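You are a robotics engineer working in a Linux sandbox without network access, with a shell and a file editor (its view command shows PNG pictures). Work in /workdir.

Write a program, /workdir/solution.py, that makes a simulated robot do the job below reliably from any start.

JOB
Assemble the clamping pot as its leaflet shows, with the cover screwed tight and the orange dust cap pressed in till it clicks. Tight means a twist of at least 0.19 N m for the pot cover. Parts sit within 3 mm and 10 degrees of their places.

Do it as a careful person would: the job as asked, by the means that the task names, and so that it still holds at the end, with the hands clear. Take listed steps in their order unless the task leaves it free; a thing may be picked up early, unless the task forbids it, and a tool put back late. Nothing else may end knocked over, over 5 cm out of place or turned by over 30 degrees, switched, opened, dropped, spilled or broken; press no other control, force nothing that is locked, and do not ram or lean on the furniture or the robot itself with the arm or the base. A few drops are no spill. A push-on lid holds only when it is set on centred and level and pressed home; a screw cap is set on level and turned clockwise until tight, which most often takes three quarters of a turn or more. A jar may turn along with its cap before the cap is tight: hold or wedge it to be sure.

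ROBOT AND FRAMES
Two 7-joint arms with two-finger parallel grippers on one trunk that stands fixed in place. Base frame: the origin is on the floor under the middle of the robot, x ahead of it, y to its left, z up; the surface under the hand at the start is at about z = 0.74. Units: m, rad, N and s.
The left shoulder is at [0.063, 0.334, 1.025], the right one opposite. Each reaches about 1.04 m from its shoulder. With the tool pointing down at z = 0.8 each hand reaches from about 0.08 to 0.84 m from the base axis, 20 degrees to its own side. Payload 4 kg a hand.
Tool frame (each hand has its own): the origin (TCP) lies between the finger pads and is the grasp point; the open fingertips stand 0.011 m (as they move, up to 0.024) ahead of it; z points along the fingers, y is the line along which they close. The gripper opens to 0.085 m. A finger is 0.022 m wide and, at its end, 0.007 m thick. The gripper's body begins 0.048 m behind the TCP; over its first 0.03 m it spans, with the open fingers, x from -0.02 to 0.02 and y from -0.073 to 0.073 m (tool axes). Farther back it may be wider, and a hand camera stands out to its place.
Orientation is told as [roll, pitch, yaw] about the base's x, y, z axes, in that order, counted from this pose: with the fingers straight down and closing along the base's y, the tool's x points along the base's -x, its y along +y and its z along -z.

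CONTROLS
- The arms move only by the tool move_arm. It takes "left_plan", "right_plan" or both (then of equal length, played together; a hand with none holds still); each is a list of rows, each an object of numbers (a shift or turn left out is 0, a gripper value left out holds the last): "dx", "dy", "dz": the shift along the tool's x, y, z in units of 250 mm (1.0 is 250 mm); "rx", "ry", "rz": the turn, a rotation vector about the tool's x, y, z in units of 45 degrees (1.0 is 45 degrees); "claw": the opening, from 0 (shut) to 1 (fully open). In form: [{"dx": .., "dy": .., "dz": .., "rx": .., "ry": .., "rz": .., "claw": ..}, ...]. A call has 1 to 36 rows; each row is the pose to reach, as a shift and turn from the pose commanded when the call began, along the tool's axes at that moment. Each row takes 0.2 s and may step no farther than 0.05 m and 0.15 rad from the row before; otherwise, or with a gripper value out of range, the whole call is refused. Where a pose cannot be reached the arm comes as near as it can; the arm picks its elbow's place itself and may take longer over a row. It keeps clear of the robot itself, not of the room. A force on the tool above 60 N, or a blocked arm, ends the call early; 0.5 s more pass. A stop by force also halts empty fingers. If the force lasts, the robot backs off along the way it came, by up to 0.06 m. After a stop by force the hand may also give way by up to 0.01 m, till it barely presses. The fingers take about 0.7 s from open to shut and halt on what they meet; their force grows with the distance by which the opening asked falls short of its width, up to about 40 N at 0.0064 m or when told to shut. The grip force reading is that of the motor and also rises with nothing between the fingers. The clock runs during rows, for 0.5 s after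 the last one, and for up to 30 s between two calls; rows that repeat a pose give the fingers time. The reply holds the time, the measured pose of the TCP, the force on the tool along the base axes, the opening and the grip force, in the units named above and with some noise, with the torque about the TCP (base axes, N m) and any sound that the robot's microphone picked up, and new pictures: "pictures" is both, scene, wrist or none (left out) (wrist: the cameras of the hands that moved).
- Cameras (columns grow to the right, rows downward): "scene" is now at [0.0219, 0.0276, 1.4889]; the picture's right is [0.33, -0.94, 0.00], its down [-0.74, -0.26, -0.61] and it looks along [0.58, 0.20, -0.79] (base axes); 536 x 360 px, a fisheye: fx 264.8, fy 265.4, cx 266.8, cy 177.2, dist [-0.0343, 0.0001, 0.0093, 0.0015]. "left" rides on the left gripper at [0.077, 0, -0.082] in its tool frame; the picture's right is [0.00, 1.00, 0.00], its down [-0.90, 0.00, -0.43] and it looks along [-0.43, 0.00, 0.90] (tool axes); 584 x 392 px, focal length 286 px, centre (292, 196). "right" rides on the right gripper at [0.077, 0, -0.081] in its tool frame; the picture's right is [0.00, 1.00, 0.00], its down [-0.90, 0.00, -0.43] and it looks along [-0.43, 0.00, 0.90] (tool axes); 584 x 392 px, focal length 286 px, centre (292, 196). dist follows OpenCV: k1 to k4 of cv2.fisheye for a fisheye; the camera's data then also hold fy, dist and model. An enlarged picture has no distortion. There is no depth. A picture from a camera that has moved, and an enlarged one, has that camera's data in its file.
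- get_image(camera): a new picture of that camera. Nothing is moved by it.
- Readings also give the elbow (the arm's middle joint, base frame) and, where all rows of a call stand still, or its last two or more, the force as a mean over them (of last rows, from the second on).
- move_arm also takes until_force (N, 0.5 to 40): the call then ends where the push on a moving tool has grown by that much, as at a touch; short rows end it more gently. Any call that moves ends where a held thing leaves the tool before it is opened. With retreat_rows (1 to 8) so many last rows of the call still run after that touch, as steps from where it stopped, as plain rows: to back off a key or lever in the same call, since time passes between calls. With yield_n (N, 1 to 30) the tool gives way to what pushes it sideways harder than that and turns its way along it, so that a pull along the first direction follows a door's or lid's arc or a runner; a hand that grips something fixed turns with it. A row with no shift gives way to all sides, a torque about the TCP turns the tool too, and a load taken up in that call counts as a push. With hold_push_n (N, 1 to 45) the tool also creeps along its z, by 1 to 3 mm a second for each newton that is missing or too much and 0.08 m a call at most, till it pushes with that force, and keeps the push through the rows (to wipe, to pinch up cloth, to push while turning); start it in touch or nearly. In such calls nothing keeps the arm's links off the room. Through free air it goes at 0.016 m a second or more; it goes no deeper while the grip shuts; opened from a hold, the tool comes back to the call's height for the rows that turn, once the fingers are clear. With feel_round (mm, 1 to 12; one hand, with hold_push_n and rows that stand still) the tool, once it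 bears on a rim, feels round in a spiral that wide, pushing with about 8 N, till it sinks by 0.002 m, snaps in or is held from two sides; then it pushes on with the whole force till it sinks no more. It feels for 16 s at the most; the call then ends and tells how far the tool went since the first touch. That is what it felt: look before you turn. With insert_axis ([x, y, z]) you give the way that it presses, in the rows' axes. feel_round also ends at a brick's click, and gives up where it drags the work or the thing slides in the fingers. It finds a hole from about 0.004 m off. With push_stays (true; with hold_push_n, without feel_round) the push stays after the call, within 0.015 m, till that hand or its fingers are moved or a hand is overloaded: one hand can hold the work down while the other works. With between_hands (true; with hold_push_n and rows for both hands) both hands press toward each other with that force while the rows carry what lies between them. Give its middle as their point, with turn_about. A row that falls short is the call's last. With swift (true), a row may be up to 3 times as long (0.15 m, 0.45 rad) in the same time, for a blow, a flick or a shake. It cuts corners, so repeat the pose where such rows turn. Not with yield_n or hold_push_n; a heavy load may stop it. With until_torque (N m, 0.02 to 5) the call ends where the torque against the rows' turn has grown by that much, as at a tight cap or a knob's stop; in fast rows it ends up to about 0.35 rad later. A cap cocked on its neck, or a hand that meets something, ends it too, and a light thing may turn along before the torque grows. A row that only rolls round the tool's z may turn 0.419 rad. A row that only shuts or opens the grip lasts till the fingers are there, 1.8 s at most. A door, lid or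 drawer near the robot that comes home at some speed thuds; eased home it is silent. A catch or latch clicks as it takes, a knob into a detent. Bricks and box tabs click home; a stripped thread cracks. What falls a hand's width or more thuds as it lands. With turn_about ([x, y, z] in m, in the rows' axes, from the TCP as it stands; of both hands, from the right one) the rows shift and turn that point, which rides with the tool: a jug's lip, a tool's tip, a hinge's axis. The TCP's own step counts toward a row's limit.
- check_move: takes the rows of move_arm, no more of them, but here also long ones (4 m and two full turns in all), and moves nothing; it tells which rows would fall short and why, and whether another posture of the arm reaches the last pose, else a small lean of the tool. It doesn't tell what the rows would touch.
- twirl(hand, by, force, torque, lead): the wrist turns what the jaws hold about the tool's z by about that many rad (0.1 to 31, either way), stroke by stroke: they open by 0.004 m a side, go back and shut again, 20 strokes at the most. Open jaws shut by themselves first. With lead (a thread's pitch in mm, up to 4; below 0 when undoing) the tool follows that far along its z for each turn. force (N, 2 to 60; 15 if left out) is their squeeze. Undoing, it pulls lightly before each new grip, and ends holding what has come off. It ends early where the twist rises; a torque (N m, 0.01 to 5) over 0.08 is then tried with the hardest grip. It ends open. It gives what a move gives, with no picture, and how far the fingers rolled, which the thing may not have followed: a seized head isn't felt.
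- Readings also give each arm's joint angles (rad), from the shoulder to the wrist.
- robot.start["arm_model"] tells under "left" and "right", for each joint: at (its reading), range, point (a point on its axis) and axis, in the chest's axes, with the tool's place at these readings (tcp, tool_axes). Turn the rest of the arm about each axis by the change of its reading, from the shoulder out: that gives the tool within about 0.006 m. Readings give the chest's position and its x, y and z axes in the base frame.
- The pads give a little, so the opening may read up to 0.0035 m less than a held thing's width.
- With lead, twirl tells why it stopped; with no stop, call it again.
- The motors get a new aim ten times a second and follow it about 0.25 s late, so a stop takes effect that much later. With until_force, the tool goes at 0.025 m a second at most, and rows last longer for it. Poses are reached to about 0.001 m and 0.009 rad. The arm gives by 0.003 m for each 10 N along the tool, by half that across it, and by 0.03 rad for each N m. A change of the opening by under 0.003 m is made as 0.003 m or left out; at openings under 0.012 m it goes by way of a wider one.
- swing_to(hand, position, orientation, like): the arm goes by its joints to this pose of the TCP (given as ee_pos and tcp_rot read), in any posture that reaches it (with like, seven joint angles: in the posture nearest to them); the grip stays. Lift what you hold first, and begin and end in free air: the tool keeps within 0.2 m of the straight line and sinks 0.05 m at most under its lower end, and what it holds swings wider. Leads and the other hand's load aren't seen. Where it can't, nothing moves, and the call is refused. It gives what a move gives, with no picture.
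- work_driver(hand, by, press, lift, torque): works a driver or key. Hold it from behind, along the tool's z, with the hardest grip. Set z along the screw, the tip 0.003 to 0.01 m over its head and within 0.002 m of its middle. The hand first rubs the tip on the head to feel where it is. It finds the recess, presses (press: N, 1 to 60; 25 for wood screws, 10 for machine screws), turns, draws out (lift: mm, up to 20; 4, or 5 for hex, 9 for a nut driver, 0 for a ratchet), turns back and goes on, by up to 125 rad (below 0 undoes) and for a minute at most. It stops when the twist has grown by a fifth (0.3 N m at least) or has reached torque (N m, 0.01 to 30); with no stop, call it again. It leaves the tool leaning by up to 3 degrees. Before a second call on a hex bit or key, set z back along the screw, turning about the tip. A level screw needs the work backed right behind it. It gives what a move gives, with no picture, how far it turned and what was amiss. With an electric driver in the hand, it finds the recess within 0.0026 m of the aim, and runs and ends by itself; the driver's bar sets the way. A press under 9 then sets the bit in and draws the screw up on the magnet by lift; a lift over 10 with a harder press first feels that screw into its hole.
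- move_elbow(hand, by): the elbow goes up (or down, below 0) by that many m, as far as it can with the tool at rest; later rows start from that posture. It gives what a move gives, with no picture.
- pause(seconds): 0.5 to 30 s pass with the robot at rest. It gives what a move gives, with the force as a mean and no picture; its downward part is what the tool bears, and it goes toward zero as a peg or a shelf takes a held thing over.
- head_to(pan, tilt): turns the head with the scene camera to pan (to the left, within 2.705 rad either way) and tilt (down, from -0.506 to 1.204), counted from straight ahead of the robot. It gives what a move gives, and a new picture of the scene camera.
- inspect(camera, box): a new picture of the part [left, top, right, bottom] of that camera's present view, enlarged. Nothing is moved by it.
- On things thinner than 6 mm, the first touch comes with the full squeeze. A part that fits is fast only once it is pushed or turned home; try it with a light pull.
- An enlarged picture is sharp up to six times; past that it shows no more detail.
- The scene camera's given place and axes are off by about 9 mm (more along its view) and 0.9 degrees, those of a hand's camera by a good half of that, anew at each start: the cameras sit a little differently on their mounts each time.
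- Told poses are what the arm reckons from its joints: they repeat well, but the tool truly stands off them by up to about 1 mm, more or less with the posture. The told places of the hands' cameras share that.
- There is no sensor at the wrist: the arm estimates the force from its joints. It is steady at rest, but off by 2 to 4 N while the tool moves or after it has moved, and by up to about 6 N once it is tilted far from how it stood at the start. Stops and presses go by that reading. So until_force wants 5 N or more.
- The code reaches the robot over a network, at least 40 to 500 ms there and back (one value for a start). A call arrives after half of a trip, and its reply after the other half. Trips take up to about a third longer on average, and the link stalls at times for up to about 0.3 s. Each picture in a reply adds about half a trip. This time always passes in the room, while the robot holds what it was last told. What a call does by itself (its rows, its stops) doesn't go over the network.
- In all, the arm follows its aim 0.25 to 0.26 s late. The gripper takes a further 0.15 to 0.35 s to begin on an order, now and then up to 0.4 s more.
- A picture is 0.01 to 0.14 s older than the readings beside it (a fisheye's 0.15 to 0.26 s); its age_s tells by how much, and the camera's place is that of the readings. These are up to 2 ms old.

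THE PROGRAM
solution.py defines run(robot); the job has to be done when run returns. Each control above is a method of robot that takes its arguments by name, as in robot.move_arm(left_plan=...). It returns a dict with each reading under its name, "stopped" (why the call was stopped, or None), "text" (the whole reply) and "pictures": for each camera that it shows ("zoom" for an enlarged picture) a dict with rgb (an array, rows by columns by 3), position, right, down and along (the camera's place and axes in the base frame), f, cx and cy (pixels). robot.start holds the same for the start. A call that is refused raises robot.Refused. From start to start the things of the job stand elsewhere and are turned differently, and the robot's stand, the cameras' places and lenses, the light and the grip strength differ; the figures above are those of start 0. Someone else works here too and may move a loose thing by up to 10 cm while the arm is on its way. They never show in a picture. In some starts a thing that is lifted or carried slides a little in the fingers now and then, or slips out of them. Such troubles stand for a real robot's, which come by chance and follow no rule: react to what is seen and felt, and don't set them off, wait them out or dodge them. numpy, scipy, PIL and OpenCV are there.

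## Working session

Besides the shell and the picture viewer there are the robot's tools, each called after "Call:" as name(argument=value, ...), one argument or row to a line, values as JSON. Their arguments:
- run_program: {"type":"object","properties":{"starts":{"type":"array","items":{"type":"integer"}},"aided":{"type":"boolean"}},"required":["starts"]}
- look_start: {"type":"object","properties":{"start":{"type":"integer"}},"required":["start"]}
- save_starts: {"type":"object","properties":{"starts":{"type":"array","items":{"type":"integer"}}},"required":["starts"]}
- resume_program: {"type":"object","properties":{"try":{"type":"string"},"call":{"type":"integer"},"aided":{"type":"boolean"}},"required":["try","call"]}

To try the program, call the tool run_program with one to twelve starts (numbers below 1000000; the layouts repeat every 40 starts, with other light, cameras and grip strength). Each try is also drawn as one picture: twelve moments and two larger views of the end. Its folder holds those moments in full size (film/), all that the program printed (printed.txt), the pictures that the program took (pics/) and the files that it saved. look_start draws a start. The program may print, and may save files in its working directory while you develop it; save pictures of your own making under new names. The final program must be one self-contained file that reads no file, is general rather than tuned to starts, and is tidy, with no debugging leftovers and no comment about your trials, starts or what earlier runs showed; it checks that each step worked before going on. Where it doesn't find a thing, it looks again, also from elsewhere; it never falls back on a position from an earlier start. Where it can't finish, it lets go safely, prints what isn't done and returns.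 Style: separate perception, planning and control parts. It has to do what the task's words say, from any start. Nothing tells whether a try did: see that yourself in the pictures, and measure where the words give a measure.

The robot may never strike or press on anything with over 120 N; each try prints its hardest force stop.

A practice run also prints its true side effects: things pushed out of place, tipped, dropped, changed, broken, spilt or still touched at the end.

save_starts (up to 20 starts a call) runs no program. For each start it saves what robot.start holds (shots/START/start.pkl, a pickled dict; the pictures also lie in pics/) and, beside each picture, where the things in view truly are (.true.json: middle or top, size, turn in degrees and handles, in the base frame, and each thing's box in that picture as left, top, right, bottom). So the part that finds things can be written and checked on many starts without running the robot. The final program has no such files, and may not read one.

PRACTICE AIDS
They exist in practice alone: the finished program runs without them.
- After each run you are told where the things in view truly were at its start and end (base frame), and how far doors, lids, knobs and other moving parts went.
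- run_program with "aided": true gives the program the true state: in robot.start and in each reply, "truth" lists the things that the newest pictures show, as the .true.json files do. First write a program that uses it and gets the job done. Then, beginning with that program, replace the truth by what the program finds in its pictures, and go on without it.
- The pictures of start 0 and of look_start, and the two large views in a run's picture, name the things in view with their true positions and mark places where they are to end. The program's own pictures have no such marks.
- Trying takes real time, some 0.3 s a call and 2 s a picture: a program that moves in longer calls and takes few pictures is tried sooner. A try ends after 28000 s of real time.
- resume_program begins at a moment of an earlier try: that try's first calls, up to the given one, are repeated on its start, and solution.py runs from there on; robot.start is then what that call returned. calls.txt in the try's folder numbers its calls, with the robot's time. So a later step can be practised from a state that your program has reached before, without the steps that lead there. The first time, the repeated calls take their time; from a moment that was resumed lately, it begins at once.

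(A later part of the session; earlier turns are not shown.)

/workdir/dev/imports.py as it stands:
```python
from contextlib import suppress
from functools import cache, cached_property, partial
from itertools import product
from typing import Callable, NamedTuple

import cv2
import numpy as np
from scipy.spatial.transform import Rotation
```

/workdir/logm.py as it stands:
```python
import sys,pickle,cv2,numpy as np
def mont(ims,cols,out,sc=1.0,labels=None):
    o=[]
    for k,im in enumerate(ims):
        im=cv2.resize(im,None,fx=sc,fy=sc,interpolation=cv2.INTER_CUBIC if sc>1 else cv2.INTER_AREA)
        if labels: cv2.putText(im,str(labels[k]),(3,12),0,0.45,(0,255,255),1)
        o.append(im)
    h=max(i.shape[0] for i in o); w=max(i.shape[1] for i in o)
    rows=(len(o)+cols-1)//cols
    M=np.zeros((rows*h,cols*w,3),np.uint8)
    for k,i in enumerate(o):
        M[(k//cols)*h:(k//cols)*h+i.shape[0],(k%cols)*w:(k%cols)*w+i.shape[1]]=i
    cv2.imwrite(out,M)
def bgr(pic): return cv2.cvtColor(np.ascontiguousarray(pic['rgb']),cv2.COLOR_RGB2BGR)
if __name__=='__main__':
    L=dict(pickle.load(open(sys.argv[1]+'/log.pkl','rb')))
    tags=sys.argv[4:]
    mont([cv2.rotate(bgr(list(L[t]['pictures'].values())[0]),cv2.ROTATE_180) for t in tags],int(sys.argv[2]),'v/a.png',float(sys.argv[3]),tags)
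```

```bash
cd /workdir && cat src/20_vision.py && cat dev/rv.py dev/t_cov.py dev/t_disc.py build.sh
```

```text
# ======================================================================================
# Perception: pictures, and fitting shapes to them
# ======================================================================================


class View:
    """One picture, with its colours set right by `gains`, and the camera that took it."""

    def __init__(self, picture, gains=1.0):
        axes = np.array([picture["right"], picture["down"], picture["along"]]).T
        self.camera = Pose(picture["position"], Rotation.from_matrix(axes).as_matrix())
        self.focal = np.array([picture["f"], picture.get("fy", picture["f"])])
        self.middle = np.array([picture["cx"], picture["cy"]]) - 0.5
        self.fisheye = picture.get("dist") if picture.get("model") == "fisheye" else None
        self.rgb = cv2.GaussianBlur(np.minimum(picture["rgb"] * gains, 255).astype(np.float32), (0, 0), 0.7)
        self.size = np.array(self.rgb.shape[1::-1])

    def pixels(self, seen):
        """Pixels of points given in the camera's own axes."""
        flat = seen[..., :2] / np.maximum(seen[..., 2:], 1e-3)
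        if self.fisheye is not None:
            spread = np.linalg.norm(flat, axis=-1, keepdims=True) + 1e-9
            angle = np.arctan(spread)
            flat = flat / spread * angle * np.polyval([*self.fisheye[::-1], 1], angle**2)
        return flat * self.focal + self.middle

    def project(self, points):
        return self.pixels(self.camera.local(points))

    def scale(self, point):
        """Pixels per metre at a point."""
        return self.focal[0] / max(self.camera.local(point)[2], 0.01)

    def contains(self, pixels, margin=0.0):
        return np.all((pixels > margin) & (pixels < self.size - 1 - margin), axis=-1)

    def shows(self, point, radius):
        """Whether a round thing lies wholly in the picture."""
        return bool(self.contains(self.project(point), radius * self.scale(point)))

    @cached_property
    def bright(self):
        """The picture with its dark tones spread out."""
        return 16 * np.sqrt(self.rgb + 2)

    @cached_property
    def yellow(self):
        return has_colour(self.rgb, YELLOW).astype(np.uint8)

    def silhouette(self, points, margin):
        """A mask of the convex hull of some points, grown by a margin."""
        hull = cv2.convexHull(np.round(self.project(points)).astype(np.int32))
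        mask = cv2.fillConvexPoly(np.zeros(self.size[::-1], np.uint8), hull, 1)
        return cv2.polylines(mask, [hull], True, 1, 1 + int(2 * margin * self.scale(points[0])))

    def along_ray(self, point, z):
        """The point at height z that is seen at the same pixel."""
        ray = point - self.camera.p
        return self.camera.p + ray * (z - self.camera.p[2]) / ray[2]

    def ground_point(self, pixel, z):
        flat = (np.asarray(pixel) - self.middle) / self.focal
        return self.along_ray(self.camera.apply([*flat, 1.0]), z)


def sample(image, pixels):
    return cv2.remap(image, pixels.astype(np.float32), None, cv2.INTER_LINEAR, None, cv2.BORDER_REPLICATE)


def tints(rgb):
    """How much redder, and how much bluer, than green the pixels are (log ratios)."""
    red, green, blue = np.moveaxis(np.log(rgb + 10), -1, 0)
    return red - green, blue - green


def has_colour(rgb, colour):
    (least_red, most_red), (least_blue, most_blue) = colour
    red, blue = tints(rgb)
    return (red > least_red) & (red < most_red) & (blue > least_blue) & (blue < most_blue)


def colour_gains(rgb, true_colour=(1.0, 1.0, 1.0)):
    """The gains that undo a camera's colour cast, from pixels that mostly have a known colour."""
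    lit = rgb[rgb[..., 1] > 30].astype(float)
    return true_colour / np.median(lit / lit[:, 1:2], axis=0) if len(lit) else np.ones(3)


BOARD_COLOUR = (0.77, 1.0, 1.34)
# Colours as ranges of the two tints.
YELLOW = (-0.08, 0.42), (-9, -0.42)
BRASS = (-0.1, 0.42), (-9, -0.1)
ORANGE = (0.45, 1.0), (-0.7, -0.1)
RED = (0.35, 9), (-0.3, 0.3)
BLUE = (-9, -0.12), (0.14, 9)
GREY = (-0.15, 0.15), (-0.14, 0.16)


class TopView:
    """A view redrawn as a map of a level plane, with x to the right and y downward."""

    def __init__(self, view, z, step, bounds=None):
        if bounds is None:
            corners = [view.ground_point(view.size * (corner + 1) / 2, z)[:2] for corner in CORNERS]
            corners = np.clip(corners, view.camera.p[:2] - 0.45, view.camera.p[:2] + 0.45)
            bounds = corners.min(0), corners.max(0)
        x, y = np.meshgrid(*(np.arange(low, high, step) for low, high in zip(*bounds)))
        self.step, self.points = step, np.stack([x, y, np.full_like(x, z)], axis=-1)
        pixels = view.project(self.points)
        self.valid = view.contains(pixels)
        self.rgb = sample(view.rgb, pixels)

    def read(self, image, points):
        """The values of a map at these places."""
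        return sample(image.astype(np.float32), (points[..., :2] - self.points[0, 0, :2]) / self.step)

    def spots(self, radius):
        """Offsets (m, as complex numbers) of the pixels round a place."""
        reach = int(radius / self.step) + 2
        line = np.arange(-reach, reach + 1) * self.step
        return line + 1j * line[:, None]

    def mean(self, image, inner, outer):
        """For each place, the mean of a map between two distances from it."""
        distance = abs(self.spots(outer))
        band = (distance >= inner) & (distance <= outer)
        return cv2.filter2D(image.astype(np.float32), -1, band / band.sum())

    def ring_likeness(self, radii, blur):
        """For each place, how much of circles with these radii lies on edges (0 to 1)."""
        tones = cv2.GaussianBlur(self.rgb, (0, 0), 0.8)
        slope = cv2.Sobel(tones, -1, 1, 0) + 1j * cv2.Sobel(tones, -1, 0, 1)
        field = (slope**2).sum(-1) * self.valid
        size = cv2.GaussianBlur(abs(field), (0, 0), blur / self.step) + 40.0**2
        spots = self.spots(max(radii))
        band = sum(np.exp(-((abs(spots) - radius) / self.step) ** 2) for radius in radii)
        rings = band / band.sum() * np.exp(2j * np.angle(spots))
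        return sum(
            cv2.filter2D(cv2.GaussianBlur(part(field), (0, 0), blur / self.step) / size, -1, part(rings))
            for part in (np.real, np.imag)
        )

    def peaks(self, score, least, spacing, most=6):
        """The highest places of a score, best first, no two closer than `spacing`."""
        score, found = np.where(self.valid, score, 0).astype(np.float32), []
        while len(found) < most and score.max() > least:
            row, column = np.unravel_index(score.argmax(), score.shape)
            found.append(self.points[row, column])
            cv2.circle(score, (int(column), int(row)), int(spacing / self.step), 0, -1)
        return found


class Match(NamedTuple):
    """Edge points of a shape, and where a view shows them."""

    view: View
    points: np.ndarray
    pixels: np.ndarray
    normals: np.ndarray
    expected: int

    def misses(self, seen):
        """Distances (m) of the points from their edges, for a pose in the camera's axes."""
        points = seen.apply(self.points)
        across = ((self.view.pixels(points) - self.pixels) * self.normals).sum(1)
        return across * points[:, 2] / self.view.focal[0]


def match_edges(view, shape, pose, reach):
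    """Looks for an edge within `reach` of each visible edge point of the shape."""
    points, tangents = shape.outline(pose, view.camera.p)
    shown = view.contains(view.project(pose.apply(points)), 3)
    points, tangents = points[shown], tangents[shown]
    if not len(points):
        return Match(view, points, np.zeros((0, 2)), np.zeros((0, 2)), 0)
    pixels = view.project(pose.apply(points))
    along = unit(view.project(pose.apply(points + 1e-4 * tangents)) - pixels)
    normals = along @ [[0, 1], [-1, 0]]
    reach = max(reach * view.scale(pose.p), 1.5)
    offsets = np.arange(-reach - 1, reach + 1.01, 0.5)
    lines = pixels[:, None] + offsets[:, None] * normals[:, None]
    profile = np.mean([sample(view.rgb, lines + k * along[:, None]) for k in (-1.5, 0, 1.5)], axis=0)
    steep = np.linalg.norm(profile[:, 2:] - profile[:, :-2], axis=2)
    before, here, after, offsets = steep[:, :-2], steep[:, 1:-1], steep[:, 2:], offsets[2:-2]
    merit = np.sqrt(here) * ((here >= before) & (here >= after) & (here > 2.5))
    best = np.arange(len(points)), np.argmax(merit * np.exp(-0.5 * (offsets / reach) ** 2), axis=1)
    bend = np.minimum(before[best] - 2 * here[best] + after[best], -1e-6)
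    shift = offsets[best[1]] + 0.25 * (before[best] - after[best]) / bend
    found = merit[best] > 0
    return Match(view, points[found], (pixels + shift[:, None] * normals)[found], normals[found], len(points))


def match_hull(view, shape, pose, reach):
    """Compares how far a shape, and the yellow within `reach` of it, extend in each direction."""
    points, normals = shape.edges[0], circle(8, 0)[1, :, :2]
    pixels = view.project(pose.apply(points))
    margin = reach + 2 / view.scale(pose.p)
    blob = cv2.findNonZero(view.yellow & view.silhouette(pose.apply(points), margin))
    if blob is None:
        return Match(view, points[:0], normals[:0], normals[:0], len(normals))
    hull = cv2.convexHull(blob)[:, 0]
    farthest = np.argmax(pixels @ normals.T, axis=0)
    seen = hull[np.argmax(hull @ normals.T, axis=0)]
    beyond = ((seen - pixels[farthest]) * normals).sum(1) / view.scale(pose.p)
    found = (beyond < reach + 0.7 / view.scale(pose.p)) & (beyond > -2 * reach) & view.contains(seen, 1)
    return Match(view, points[farthest][found], seen[found], normals[found], len(normals))


def match(view, shape, pose, reach):
    return (match_hull if shape in (SPRING, SPRING_HEAD) else match_edges)(view, shape, pose, reach)


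def solve(misses, values, spread, tolerance, rounds=3):
    """Robust least squares; each value is drawn towards zero as its `spread` allows."""
    for _ in range(rounds):
        now = misses(values)
        slopes = np.array([misses(values + 1e-6 * step) - now for step in np.eye(len(values))]) / 1e-6
        weighted = slopes * 0.1 / (tolerance**2 + now**2) / (1 + (now / tolerance / 2) ** 2)
        pull = 1 / np.square(spread)
        values = values - np.linalg.solve(weighted @ slopes.T + np.diag(pull), weighted @ now + pull * values)
    return values


def fit_pose(views, shape, guess, spread, reach, axes=np.eye(3)):
    """Moves a shape from a guessed pose until its edges lie on those in the views.

    `spread` tells how unsure the guess is, along and about the given axes. Returns the
    pose and the share of its edges that the worst view confirms.
    """

    def moved(values):
        return Pose(guess.p + axes @ values[:3], turn(axes @ values[3:]) @ guess.R)

    def misses(values):
        pose = moved(values)
        return np.concatenate([found.misses(found.view.camera.inverse() @ pose) for found in matches])

    values = np.zeros(6)
    for within in np.geomspace(reach, 0.5 * MM, 7):
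        matches = [match(view, shape, moved(values), within) for view in views]
        values = solve(misses, values, np.add(spread, 1e-6), within / 3, rounds=2)
    return moved(values), min(agreement(view, shape, moved(values)) for view in views)


def fit_leaning(views, part, guess, spread, reach):
    """Fits a disc that may lean on something. Of equally good fits, the one nearest the guess wins."""
    fits = [fit_pose(views, part, guess, [*spread, tilt, tilt, 0.1], reach) for tilt in (0, 0.15)]
    if 0.2 < max(quality for _, quality in fits) < 0.8:
        pivot = Pose(part.edges[0].mean(0))
        leaning = [Pose(guess.apply(pivot.p), tipped(0.3, k * np.pi / 3) @ guess.R) @ pivot.inverse() for k in range(6)]
        fits += [fit_pose(views, part, pose, [*spread, 0.15, 0.15, 0.1], reach) for pose in leaning]
    return max(fits, key=lambda fit: fit[1] - 0.3 * np.linalg.norm(fit[0].axis - guess.axis))


def agreement(view, shape, pose):
    """The share of a shape's edges that the view shows where they should be."""
    found = match(view, shape, pose, 0.5 * MM)
    tolerance = (0.4 if shape is SPRING else 0.2) * MM + 0.5 / view.scale(pose.p)
    return np.sum(abs(found.misses(view.camera.inverse() @ pose)) < tolerance) / max(found.expected, 30)
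"""load views.pkl of a run"""
import sys,os,pickle,glob; sys.path.insert(0,'/workdir'); sys.path.insert(0,'/workdir/dev')
for _f in ['/workdir/dev/imports.py']+sorted(glob.glob('/workdir/src/[1-9]*.py')):
    exec(compile(open(_f).read(),_f,'exec'))
from logm import mont
PARTS={p.name:p for p in (SPRING,PISTON,CAGE,BALL,COVER,CAP)}
NAMES={SPRING:'die spring',PISTON:'pot piston',CAGE:'ball cage',BALL:'steel ball',COVER:'pot cover',CAP:'dust cap'}
def rundir(r):
    if os.path.isdir(r): return r
    a,b=r.split('_'); return '/workdir/runs/%03d_start%s'%(int(a),b)
def load(r):
    out={}
    for d in pickle.load(open(rundir(r)+'/views.pkl','rb')):
        v=View.__new__(View); v.camera=Pose(*d['cam']); v.focal=d['focal']; v.middle=d['middle']; v.fisheye=None
        v.rgb=cv2.imdecode(d['jpg'],1).astype(np.float32); v.size=np.array(v.rgb.shape[1::-1]); v.d=d; v.tool=Pose(*d['tool']); out[d['n']]=v
    return out
def overlay(view,items,sc=1,im=None,col=(0,0,255)):
    if im is None: im=cv2.resize(np.clip(view.rgb,0,255).astype(np.uint8)[...,::-1],None,fx=sc,fy=sc,interpolation=cv2.INTER_CUBIC)
    for shape,pose in items:
        for u in (view.project(pose.apply(shape.outline(pose,view.camera.p)[0]))+.5)*sc-.5:
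            if abs(u).max()<5000: cv2.circle(im,(int(u[0]*16),int(u[1]*16)),12,col,-1,cv2.LINE_AA,4)
    return im
if __name__=='__main__':
    cols,sc=int(sys.argv[1]),float(sys.argv[2]); ims=[];lab=[]; plain='-p' in sys.argv
    for a in sys.argv[3:]:
        if a=='-p': continue
        if '_' in a: V=load(a); r=a; continue
        v=V[int(a)]; ims.append(overlay(v,[] if plain else [(PARTS[n],Pose(p,R)) for n,p,R in v.d['items']],sc)); lab.append(r+' '+a)
    mont(ims,cols,'/workdir/v/a.png',1.0,lab)
exec(open('/workdir/dev/rv.py').read().split("if __name__")[0])
import json
D='runs/079_start326/pics/'; base=Pose([.65,.02,.748])
def get(f,g=1.0):
    d=json.load(open(f[:-3]+'json')); d['rgb']=cv2.imread(f)[...,::-1]; return View(d,g)
F=sorted(glob.glob(D+'*_zoom.png')); g=gains_by_board(get(F[0]),base); print('gains',g)
for f in F:
    v=get(f,g)
    if int(f[-12:-9])<250 or not v.shows(np.array([.455,-.107,.81]),.02) or int(f[-12:-9])>330: continue
    part=COVER; face,radii,colour,band,least=DISC_LOOKS[part]; level=BOARD_TOP
    top=TopView(v,level+part.half_height+face*MM,.8*MM)
    t=top.mean(has_colour(top.rgb,colour),*np.multiply(band,MM)); sc=top.ring_likeness(np.multiply(radii,MM),1.5*MM)
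    out=[]
    for p in top.peaks(sc,.05,part.radius,most=1):
        rd=lambda im:float(top.read(im,p[None,None])[0,0])
        pose,q=fit_leaning([v],part,Pose(p-UP*face*MM),[6*MM,6*MM,8*MM],4*MM)
        out.append('at %s ring %.2f (%s) tint %.2f -> q %.2f tilt %.2f z %.3f'%(p[:2].round(3),rd(sc),[round(rd(top.ring_likeness([r*MM],1.5*MM)),2) for r in radii],rd(t),q,pose.tilt,pose.p[2]))
    print(f[-12:-9],v.camera.p.round(3),*out)
"""old against new fit_leaning on stored views"""
exec(open('/workdir/dev/rv.py').read().split("if __name__")[0])
from multiprocessing import Pool
import re
new=fit_leaning
def old(views, part, guess, spread, reach):
    fits = [fit_pose(views, part, guess, [*spread, tilt, tilt, 0.1], reach) for tilt in (0, 0.15)]
    if 0.2 < max(quality for _, quality in fits) < 0.8:
        leaning = [Pose(guess.p, tipped(0.3, k * np.pi / 3) @ guess.R) for k in range(6)]
        fits += [fit_pose(views, part, pose, [*spread, 0.15, 0.15, 0.1], reach) for pose in leaning]
    return max(fits, key=lambda fit: fit[1] - 0.3 * np.linalg.norm(fit[0].axis - guess.axis))
def one(f):
    global fit_leaning
    L=open(f).read(); V=load(f[:-8]); out=[]; n_all=0
    m=re.search(r' cal .*\] \[([\d.]+), ([-\d.]+), 748',L)
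    if not m: return 0,[]
    base=Pose([float(m[1])*MM,float(m[2])*MM,.748])
    for n in sorted({int(x) for x in re.findall(r'#(\d+)   see',L)}):
        v=V[n]; discs=[p for a,p,R in v.d['items'] if a in('cage','piston','cover','dust cap')]
        if not discs or any(gap(p,base.p)<.02 for p in discs): continue
        R=[]
        for fit_leaning in (old,new):
            S=[]
            for s in find_discs(v,Bench(base,[]),BOARD_TOP):
                if not any(same_thing(v,s,o) for o in S): S.append(s)
            R.append({s.part.name:s for s in S})
        n_all+=len(R[0])
        for k in set(R[0])|set(R[1]):
            a,b=R[0].get(k),R[1].get(k); d=lambda s:s and 'q%.2f t%.2f z%.0f'%(s.quality,s.pose.tilt,(s.pose.p[2]-.748)/MM)
            if not a or not b or gap(a.pose.p,b.pose.p)>1.5*MM or abs(a.pose.tilt-b.pose.tilt)>.06: out.append('%s #%d cam%.0f %s: %s -> %s'%(f.split('/')[3],n,(v.camera.p[2]-.748)/MM,k,d(a),d(b)))
    return n_all,out
if __name__=='__main__':
    with Pool(2) as P: R=P.map(one,sorted(glob.glob('/workdir/runs/05[2-6]*/log.txt')),1)
    print(len(R),'runs',sum(r[0] for r in R),'sightings'); print(*[x for r in R for x in r[1]],sep='\n')
#!/bin/bash
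cd /workdir
{ cat src/00_header.py dev/imports.py; for f in src/[1-9]*.py; do [ $f = src/10_geometry.py ] && printf '\n' || printf '\n\n'; cat $f; done; [ "$1" = final ] || cat dev/wrap.py; } > solution.py
python -c "import ast;ast.parse(open('/workdir/solution.py').read())" && wc -l solution.py
```

```bash
cd /workdir && ls runs/080_start339 && cat runs/080_start339/printed.txt | tail -30 && tail -90 runs/080_start339/log.txt | cut -c1-200 && python dev/rv.py 3 0.8 80_339 180 184 186 188 192 196
```

```text
calls.txt
film
film.png
log.txt
pics
printed.txt
solution.py
views.pkl
Setback: the part slipped out of the fingers; Setback: the part slipped out of the fingers; Setback: the piston is no longer where it was; Setback: the piston is no longer where it was; Setback: the piston is no longer where it was; Setback: the piston is no longer where it was; Setback: the piston is no longer where it was; Setback: the piston is no longer where it was; Not done: put the piston on the post; put the cage on the piston; put the three balls into the cage; screw the
 155.0 #79   inhand d [-0.4, -0.2, -0.0] rot 0.0 q0.86  
 158.8 #82   home [0.1, 0.8, 0.2] 0.001
 160.9 #83   feel False dz -0.7 dxy [-0.1, -0.1] F [0.0, -0.0, -0.0]
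 164.5 #86   home [-0.3, 0.6, -0.5] 0.002
 169.1 #88   feel False dz 3.1 dxy [0.3, -0.4] F [-2.0, 2.0, 5.0]
 170.3 #89   fingers 18.0 -> 18.4
 174.6 #92   see spr[-14.9,14.9,24] q0.8 spr[16.4,14.8,24] q0.6 bal[-0.2,90.5,6] q0.8
 174.6 #92   empty 2
 178.4 #94   see spr[53.7,311.8,10.8] q1.0
 183.9 #96   measure spring [53.8, 311.9, 11.0] t0 y1 d [0.0, 0.1, 0.2] q1.00 
 183.9 #96 MOVE spring left final merit -1.2 open 22 pick [53.8, 314.9, 38.0] t0 y-90 place [-17.8, -16.0, 51.0] t0 y20
 190.4 #101   home [-0.3, 0.4, -0.6] 0.002
 192.2 #102   feel False dz 0.8 dxy [0.1, 0.2] F [-1.0, -1.0, 1.0]
 193.8 #103   fingers 0.0 -> 11.6
 195.1 #104   feel False dz 0.4 dxy [-0.5, 0.0] F [0.0, -1.0, -1.0]
 199.6 #106   inhand d [0.2, 0.2, 1.9] rot 0.5 q0.91  
 201.7 #108   inhand d [0.1, 0.0, 0.0] rot 0.0 q0.86  
 204.3 #110   home [-0.1, 0.4, -0.1] 0.007
 206.5 #111   feel False dz -0.1 dxy [-0.6, 0.1] F [-0.0, -0.0, 0.0]
 210.0 #114   home [-0.3, 0.2, -0.7] 0.009
 213.2 #115   feel False dz 2.3 dxy [0.5, -0.4] F [-1.0, 0.0, 4.0]
 214.4 #116   fingers 18.0 -> 18.4
 220.0 #119   see spr[-15,-14.6,24] q1.0 spr[-14.9,15.1,24] q0.8 spr[16.4,15.2,24] q0.6 bal[-0.2,90.4,6] q0.8
 220.0 #119   empty 1
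 224.2 #121   see spr[-54,322.5,10.8] q1.0
 227.6 #123   measure spring [-54.0, 323.0, 11.0] t0 y-0 d [-0.1, 0.5, 0.2] q1.00 
 227.6 #123 MOVE spring left final merit -0.1 open 22 pick [-54.0, 323.0, 38.0] t0 y-10 place [15.0, -15.0, 51.0] t0 y-50
 234.1 #128   home [-1.2, -0.2, 0.3] 0.008
 236.1 #129   feel False dz 0.2 dxy [0.7, -0.1] F [1.0, -0.0, 0.0]
 237.7 #130   fingers 0.0 -> 12.1
 239.1 #131   feel False dz 0.2 dxy [0.3, 0.2] F [-0.0, -0.0, -1.0]
 243.4 #133   inhand d [-0.2, -0.7, -0.0] rot 0.0 q0.74  
 249.6 #137   feel False dz 0.2 dxy [-0.3, -0.3] F [1.0, 1.0, 0.0]
 258.0 #142   feel False dz 2.8 dxy [0.0, -0.5] F [-2.0, 1.0, 5.0]
 259.2 #143   fingers 18.0 -> 18.4
 263.8 #146   see spr[14.8,-15.9,23.9] q1.0 spr[-14.8,-14.5,24] q1.0 spr[-14.8,14.9,24] q0.8 spr[16.4,14.9,24] q0.6 bal[-0,90.3,6] q0.9
 263.8 #146   empty 0
 263.8 #146 >> Done: put the four springs into the base.
 267.7 #148   see pis[-125.1,240.6,8.9] q1.0
 270.8 #150   measure piston [-125.1, 240.9, 8.5] t0 y-0 d [-0.0, 0.3, -0.4] q0.93 
 270.8 #150 MOVE piston left final merit -0.0 open 71 pick [-125.1, 240.9, 22.4] t0 y-20 place [0.0, 0.0, 57.4] t0 y-20
 277.7 #155   home [-0.3, 0.4, -0.5] 0.007
 279.5 #156   feel False dz 0.3 dxy [0.3, 0.4] F [-0.0, -1.0, 2.0]
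 281.3 #157   fingers 0.0 -> 57.1
 282.7 #158   feel False dz 0.8 dxy [-0.1, 0.1] F [0.0, -1.0, -1.0]
 282.7 #159     move_arm stopped in row 12 (left hand): the held thing left the tool; the commanded pose is now the measured one [] 
 285.8 #159    ! the part slipped out of the fingers q [0.48, 0.83, -0.22, 1.34, 0.19, 1.0, -0.38] at [527.0, 14.0, 831.0]
 285.8 #159 >> Setback: the part slipped out of the fingers
 290.8 #162   see pis[-47.1,95.1,10.4] q1.0 bal[-0.1,91,6] q0.7 bal[-39.2,222.4,6] q1.0 bal[81.1,101.5,6] q0.8
 294.9 #164   see bal[0.1,91.1,6] q0.6
 294.9 #164   empty 1
 297.9 #166   see pis[-47.6,94.8,8.8] q1.0 bal[-0.9,89.2,6] q0.9
 301.1 #168   measure piston [-47.6, 95.0, 8.5] t0 y0 d [-0.0, 0.2, -0.3] q0.96 
 301.1 #168 MOVE piston left final merit -0.0 open 71 pick [-47.6, 95.0, 22.4] t0 y-40 place [0.0, 0.0, 57.4] t0 y-40
 309.4 #174   feel False dz -0.8 dxy [-0.6, -0.3] F [1.0, 0.0, -0.0]
 311.1 #175   fingers 0.0 -> 57.6
 312.6 #176   feel False dz -0.2 dxy [-0.2, 0.0] F [-0.0, 0.0, -2.0]
 312.6 #177     move_arm stopped in row 7 (left hand): the held thing left the tool; the commanded pose is now the measured one [] 
 314.7 #177    ! the part slipped out of the fingers q [0.49, 0.9, -0.28, 1.19, 0.25, 1.08, -0.09] at [546.0, -21.0, 829.0]
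 314.7 #177 >> Setback: the part slipped out of the fingers
 319.6 #180   see pis[-23,61.3,18.9]t22 q0.9 bal[81.8,102.2,6] q0.8 bal[0,91.4,6] q0.7
 323.9 #182   see bal[0.4,90.9,6] q0.7
 323.9 #182   empty 1
 327.1 #184   see bal[-0.6,89.7,6] q0.8
 330.8 #186   see pis[-23.8,61.2,19]t22 q1.0 bal[-0.8,90.3,6] q0.6 bal[-39.5,222.4,6] q0.7 bal[81,101.8,6] q0.7
 330.8 #186    ! the piston is no longer where it was q [0.66, 0.39, -0.08, 1.56, 0.22, 1.02, -0.83] at [474.0, 33.0, 1000.0]
 330.8 #186 >> Setback: the piston is no longer where it was
 334.9 #188   see bal[-0.3,90.4,6] q0.6
 338.4 #190   see pis[-23.4,61,18.8]t22 q1.0 bal[-0.8,90.7,6] q0.5 bal[-39.3,222.4,6] q0.9 bal[80.8,101.2,6] q0.8
 338.4 #190    ! the piston is no longer where it was q [0.68, 0.39, -0.06, 1.56, 0.23, 1.03, -0.84] at [473.0, 32.0, 1000.0]
 338.4 #190 >> Setback: the piston is no longer where it was
 342.6 #192   see bal[-0.8,90.5,6] q0.5
 346.6 #194   see pis[-23.6,61.2,18.5]t22 q1.0 bal[-0.7,90.2,6] q0.5 bal[-39.7,222.8,6] q0.7 bal[80.8,101.7,6] q0.8
 346.6 #194    ! the piston is no longer where it was q [0.68, 0.39, -0.06, 1.56, 0.22, 1.02, -0.83] at [473.0, 32.0, 1000.0]
 346.6 #194 >> Setback: the piston is no longer where it was
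 350.9 #196   see bal[-0.8,90.6,6] q0.6
 355.0 #198   see pis[-23.6,60.8,19.2]t22 q1.0 bal[-39.4,222.3,6] q0.8 bal[81.1,101.4,6] q0.8 bal[-0.5,89.8,6] q0.6
 355.0 #198    ! the piston is no longer where it was q [0.67, 0.39, -0.07, 1.56, 0.22, 1.02, -0.83] at [473.0, 32.0, 1000.0]
 355.0 #198 >> Setback: the piston is no longer where it was
 359.2 #200   see bal[-0.6,90.3,6] q0.6
 363.4 #202   see pis[-23.5,60.9,18.4]t22 q0.9 bal[-0.6,90.4,6] q0.7 bal[81.3,101.3,6] q0.7 bal[-39.3,222.2,6] q0.8
 363.4 #202    ! the piston is no longer where it was q [0.68, 0.39, -0.06, 1.56, 0.23, 1.02, -0.84] at [473.0, 31.0, 1000.0]
 363.4 #202 >> Setback: the piston is no longer where it was
 367.6 #204   see bal[-0.7,89.4,6] q0.8
 371.3 #206   see pis[-23.6,60.9,18.6]t22 q0.9 bal[-0.8,90.2,6] q0.7 bal[80.5,101.2,6] q0.7 bal[-39.5,222.3,6] q0.8
 371.3 #206    ! the piston is no longer where it was q [0.69, 0.39, -0.05, 1.56, 0.22, 1.02, -0.83] at [473.0, 31.0, 1000.0]
 371.3 #206 >> Setback: the piston is no longer where it was
 371.3 #206 >> Not done: put the piston on the post; put the cage on the piston; put the three balls into the cage; screw the cover tight; press the dust cap in (the piston is no longer where it was).
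 379.0 #208 park left [-0.67, 0.14, 0.07, 1.78, -0.01, 1.23, 0.04]
 379.0 #208 end cpu 29
```

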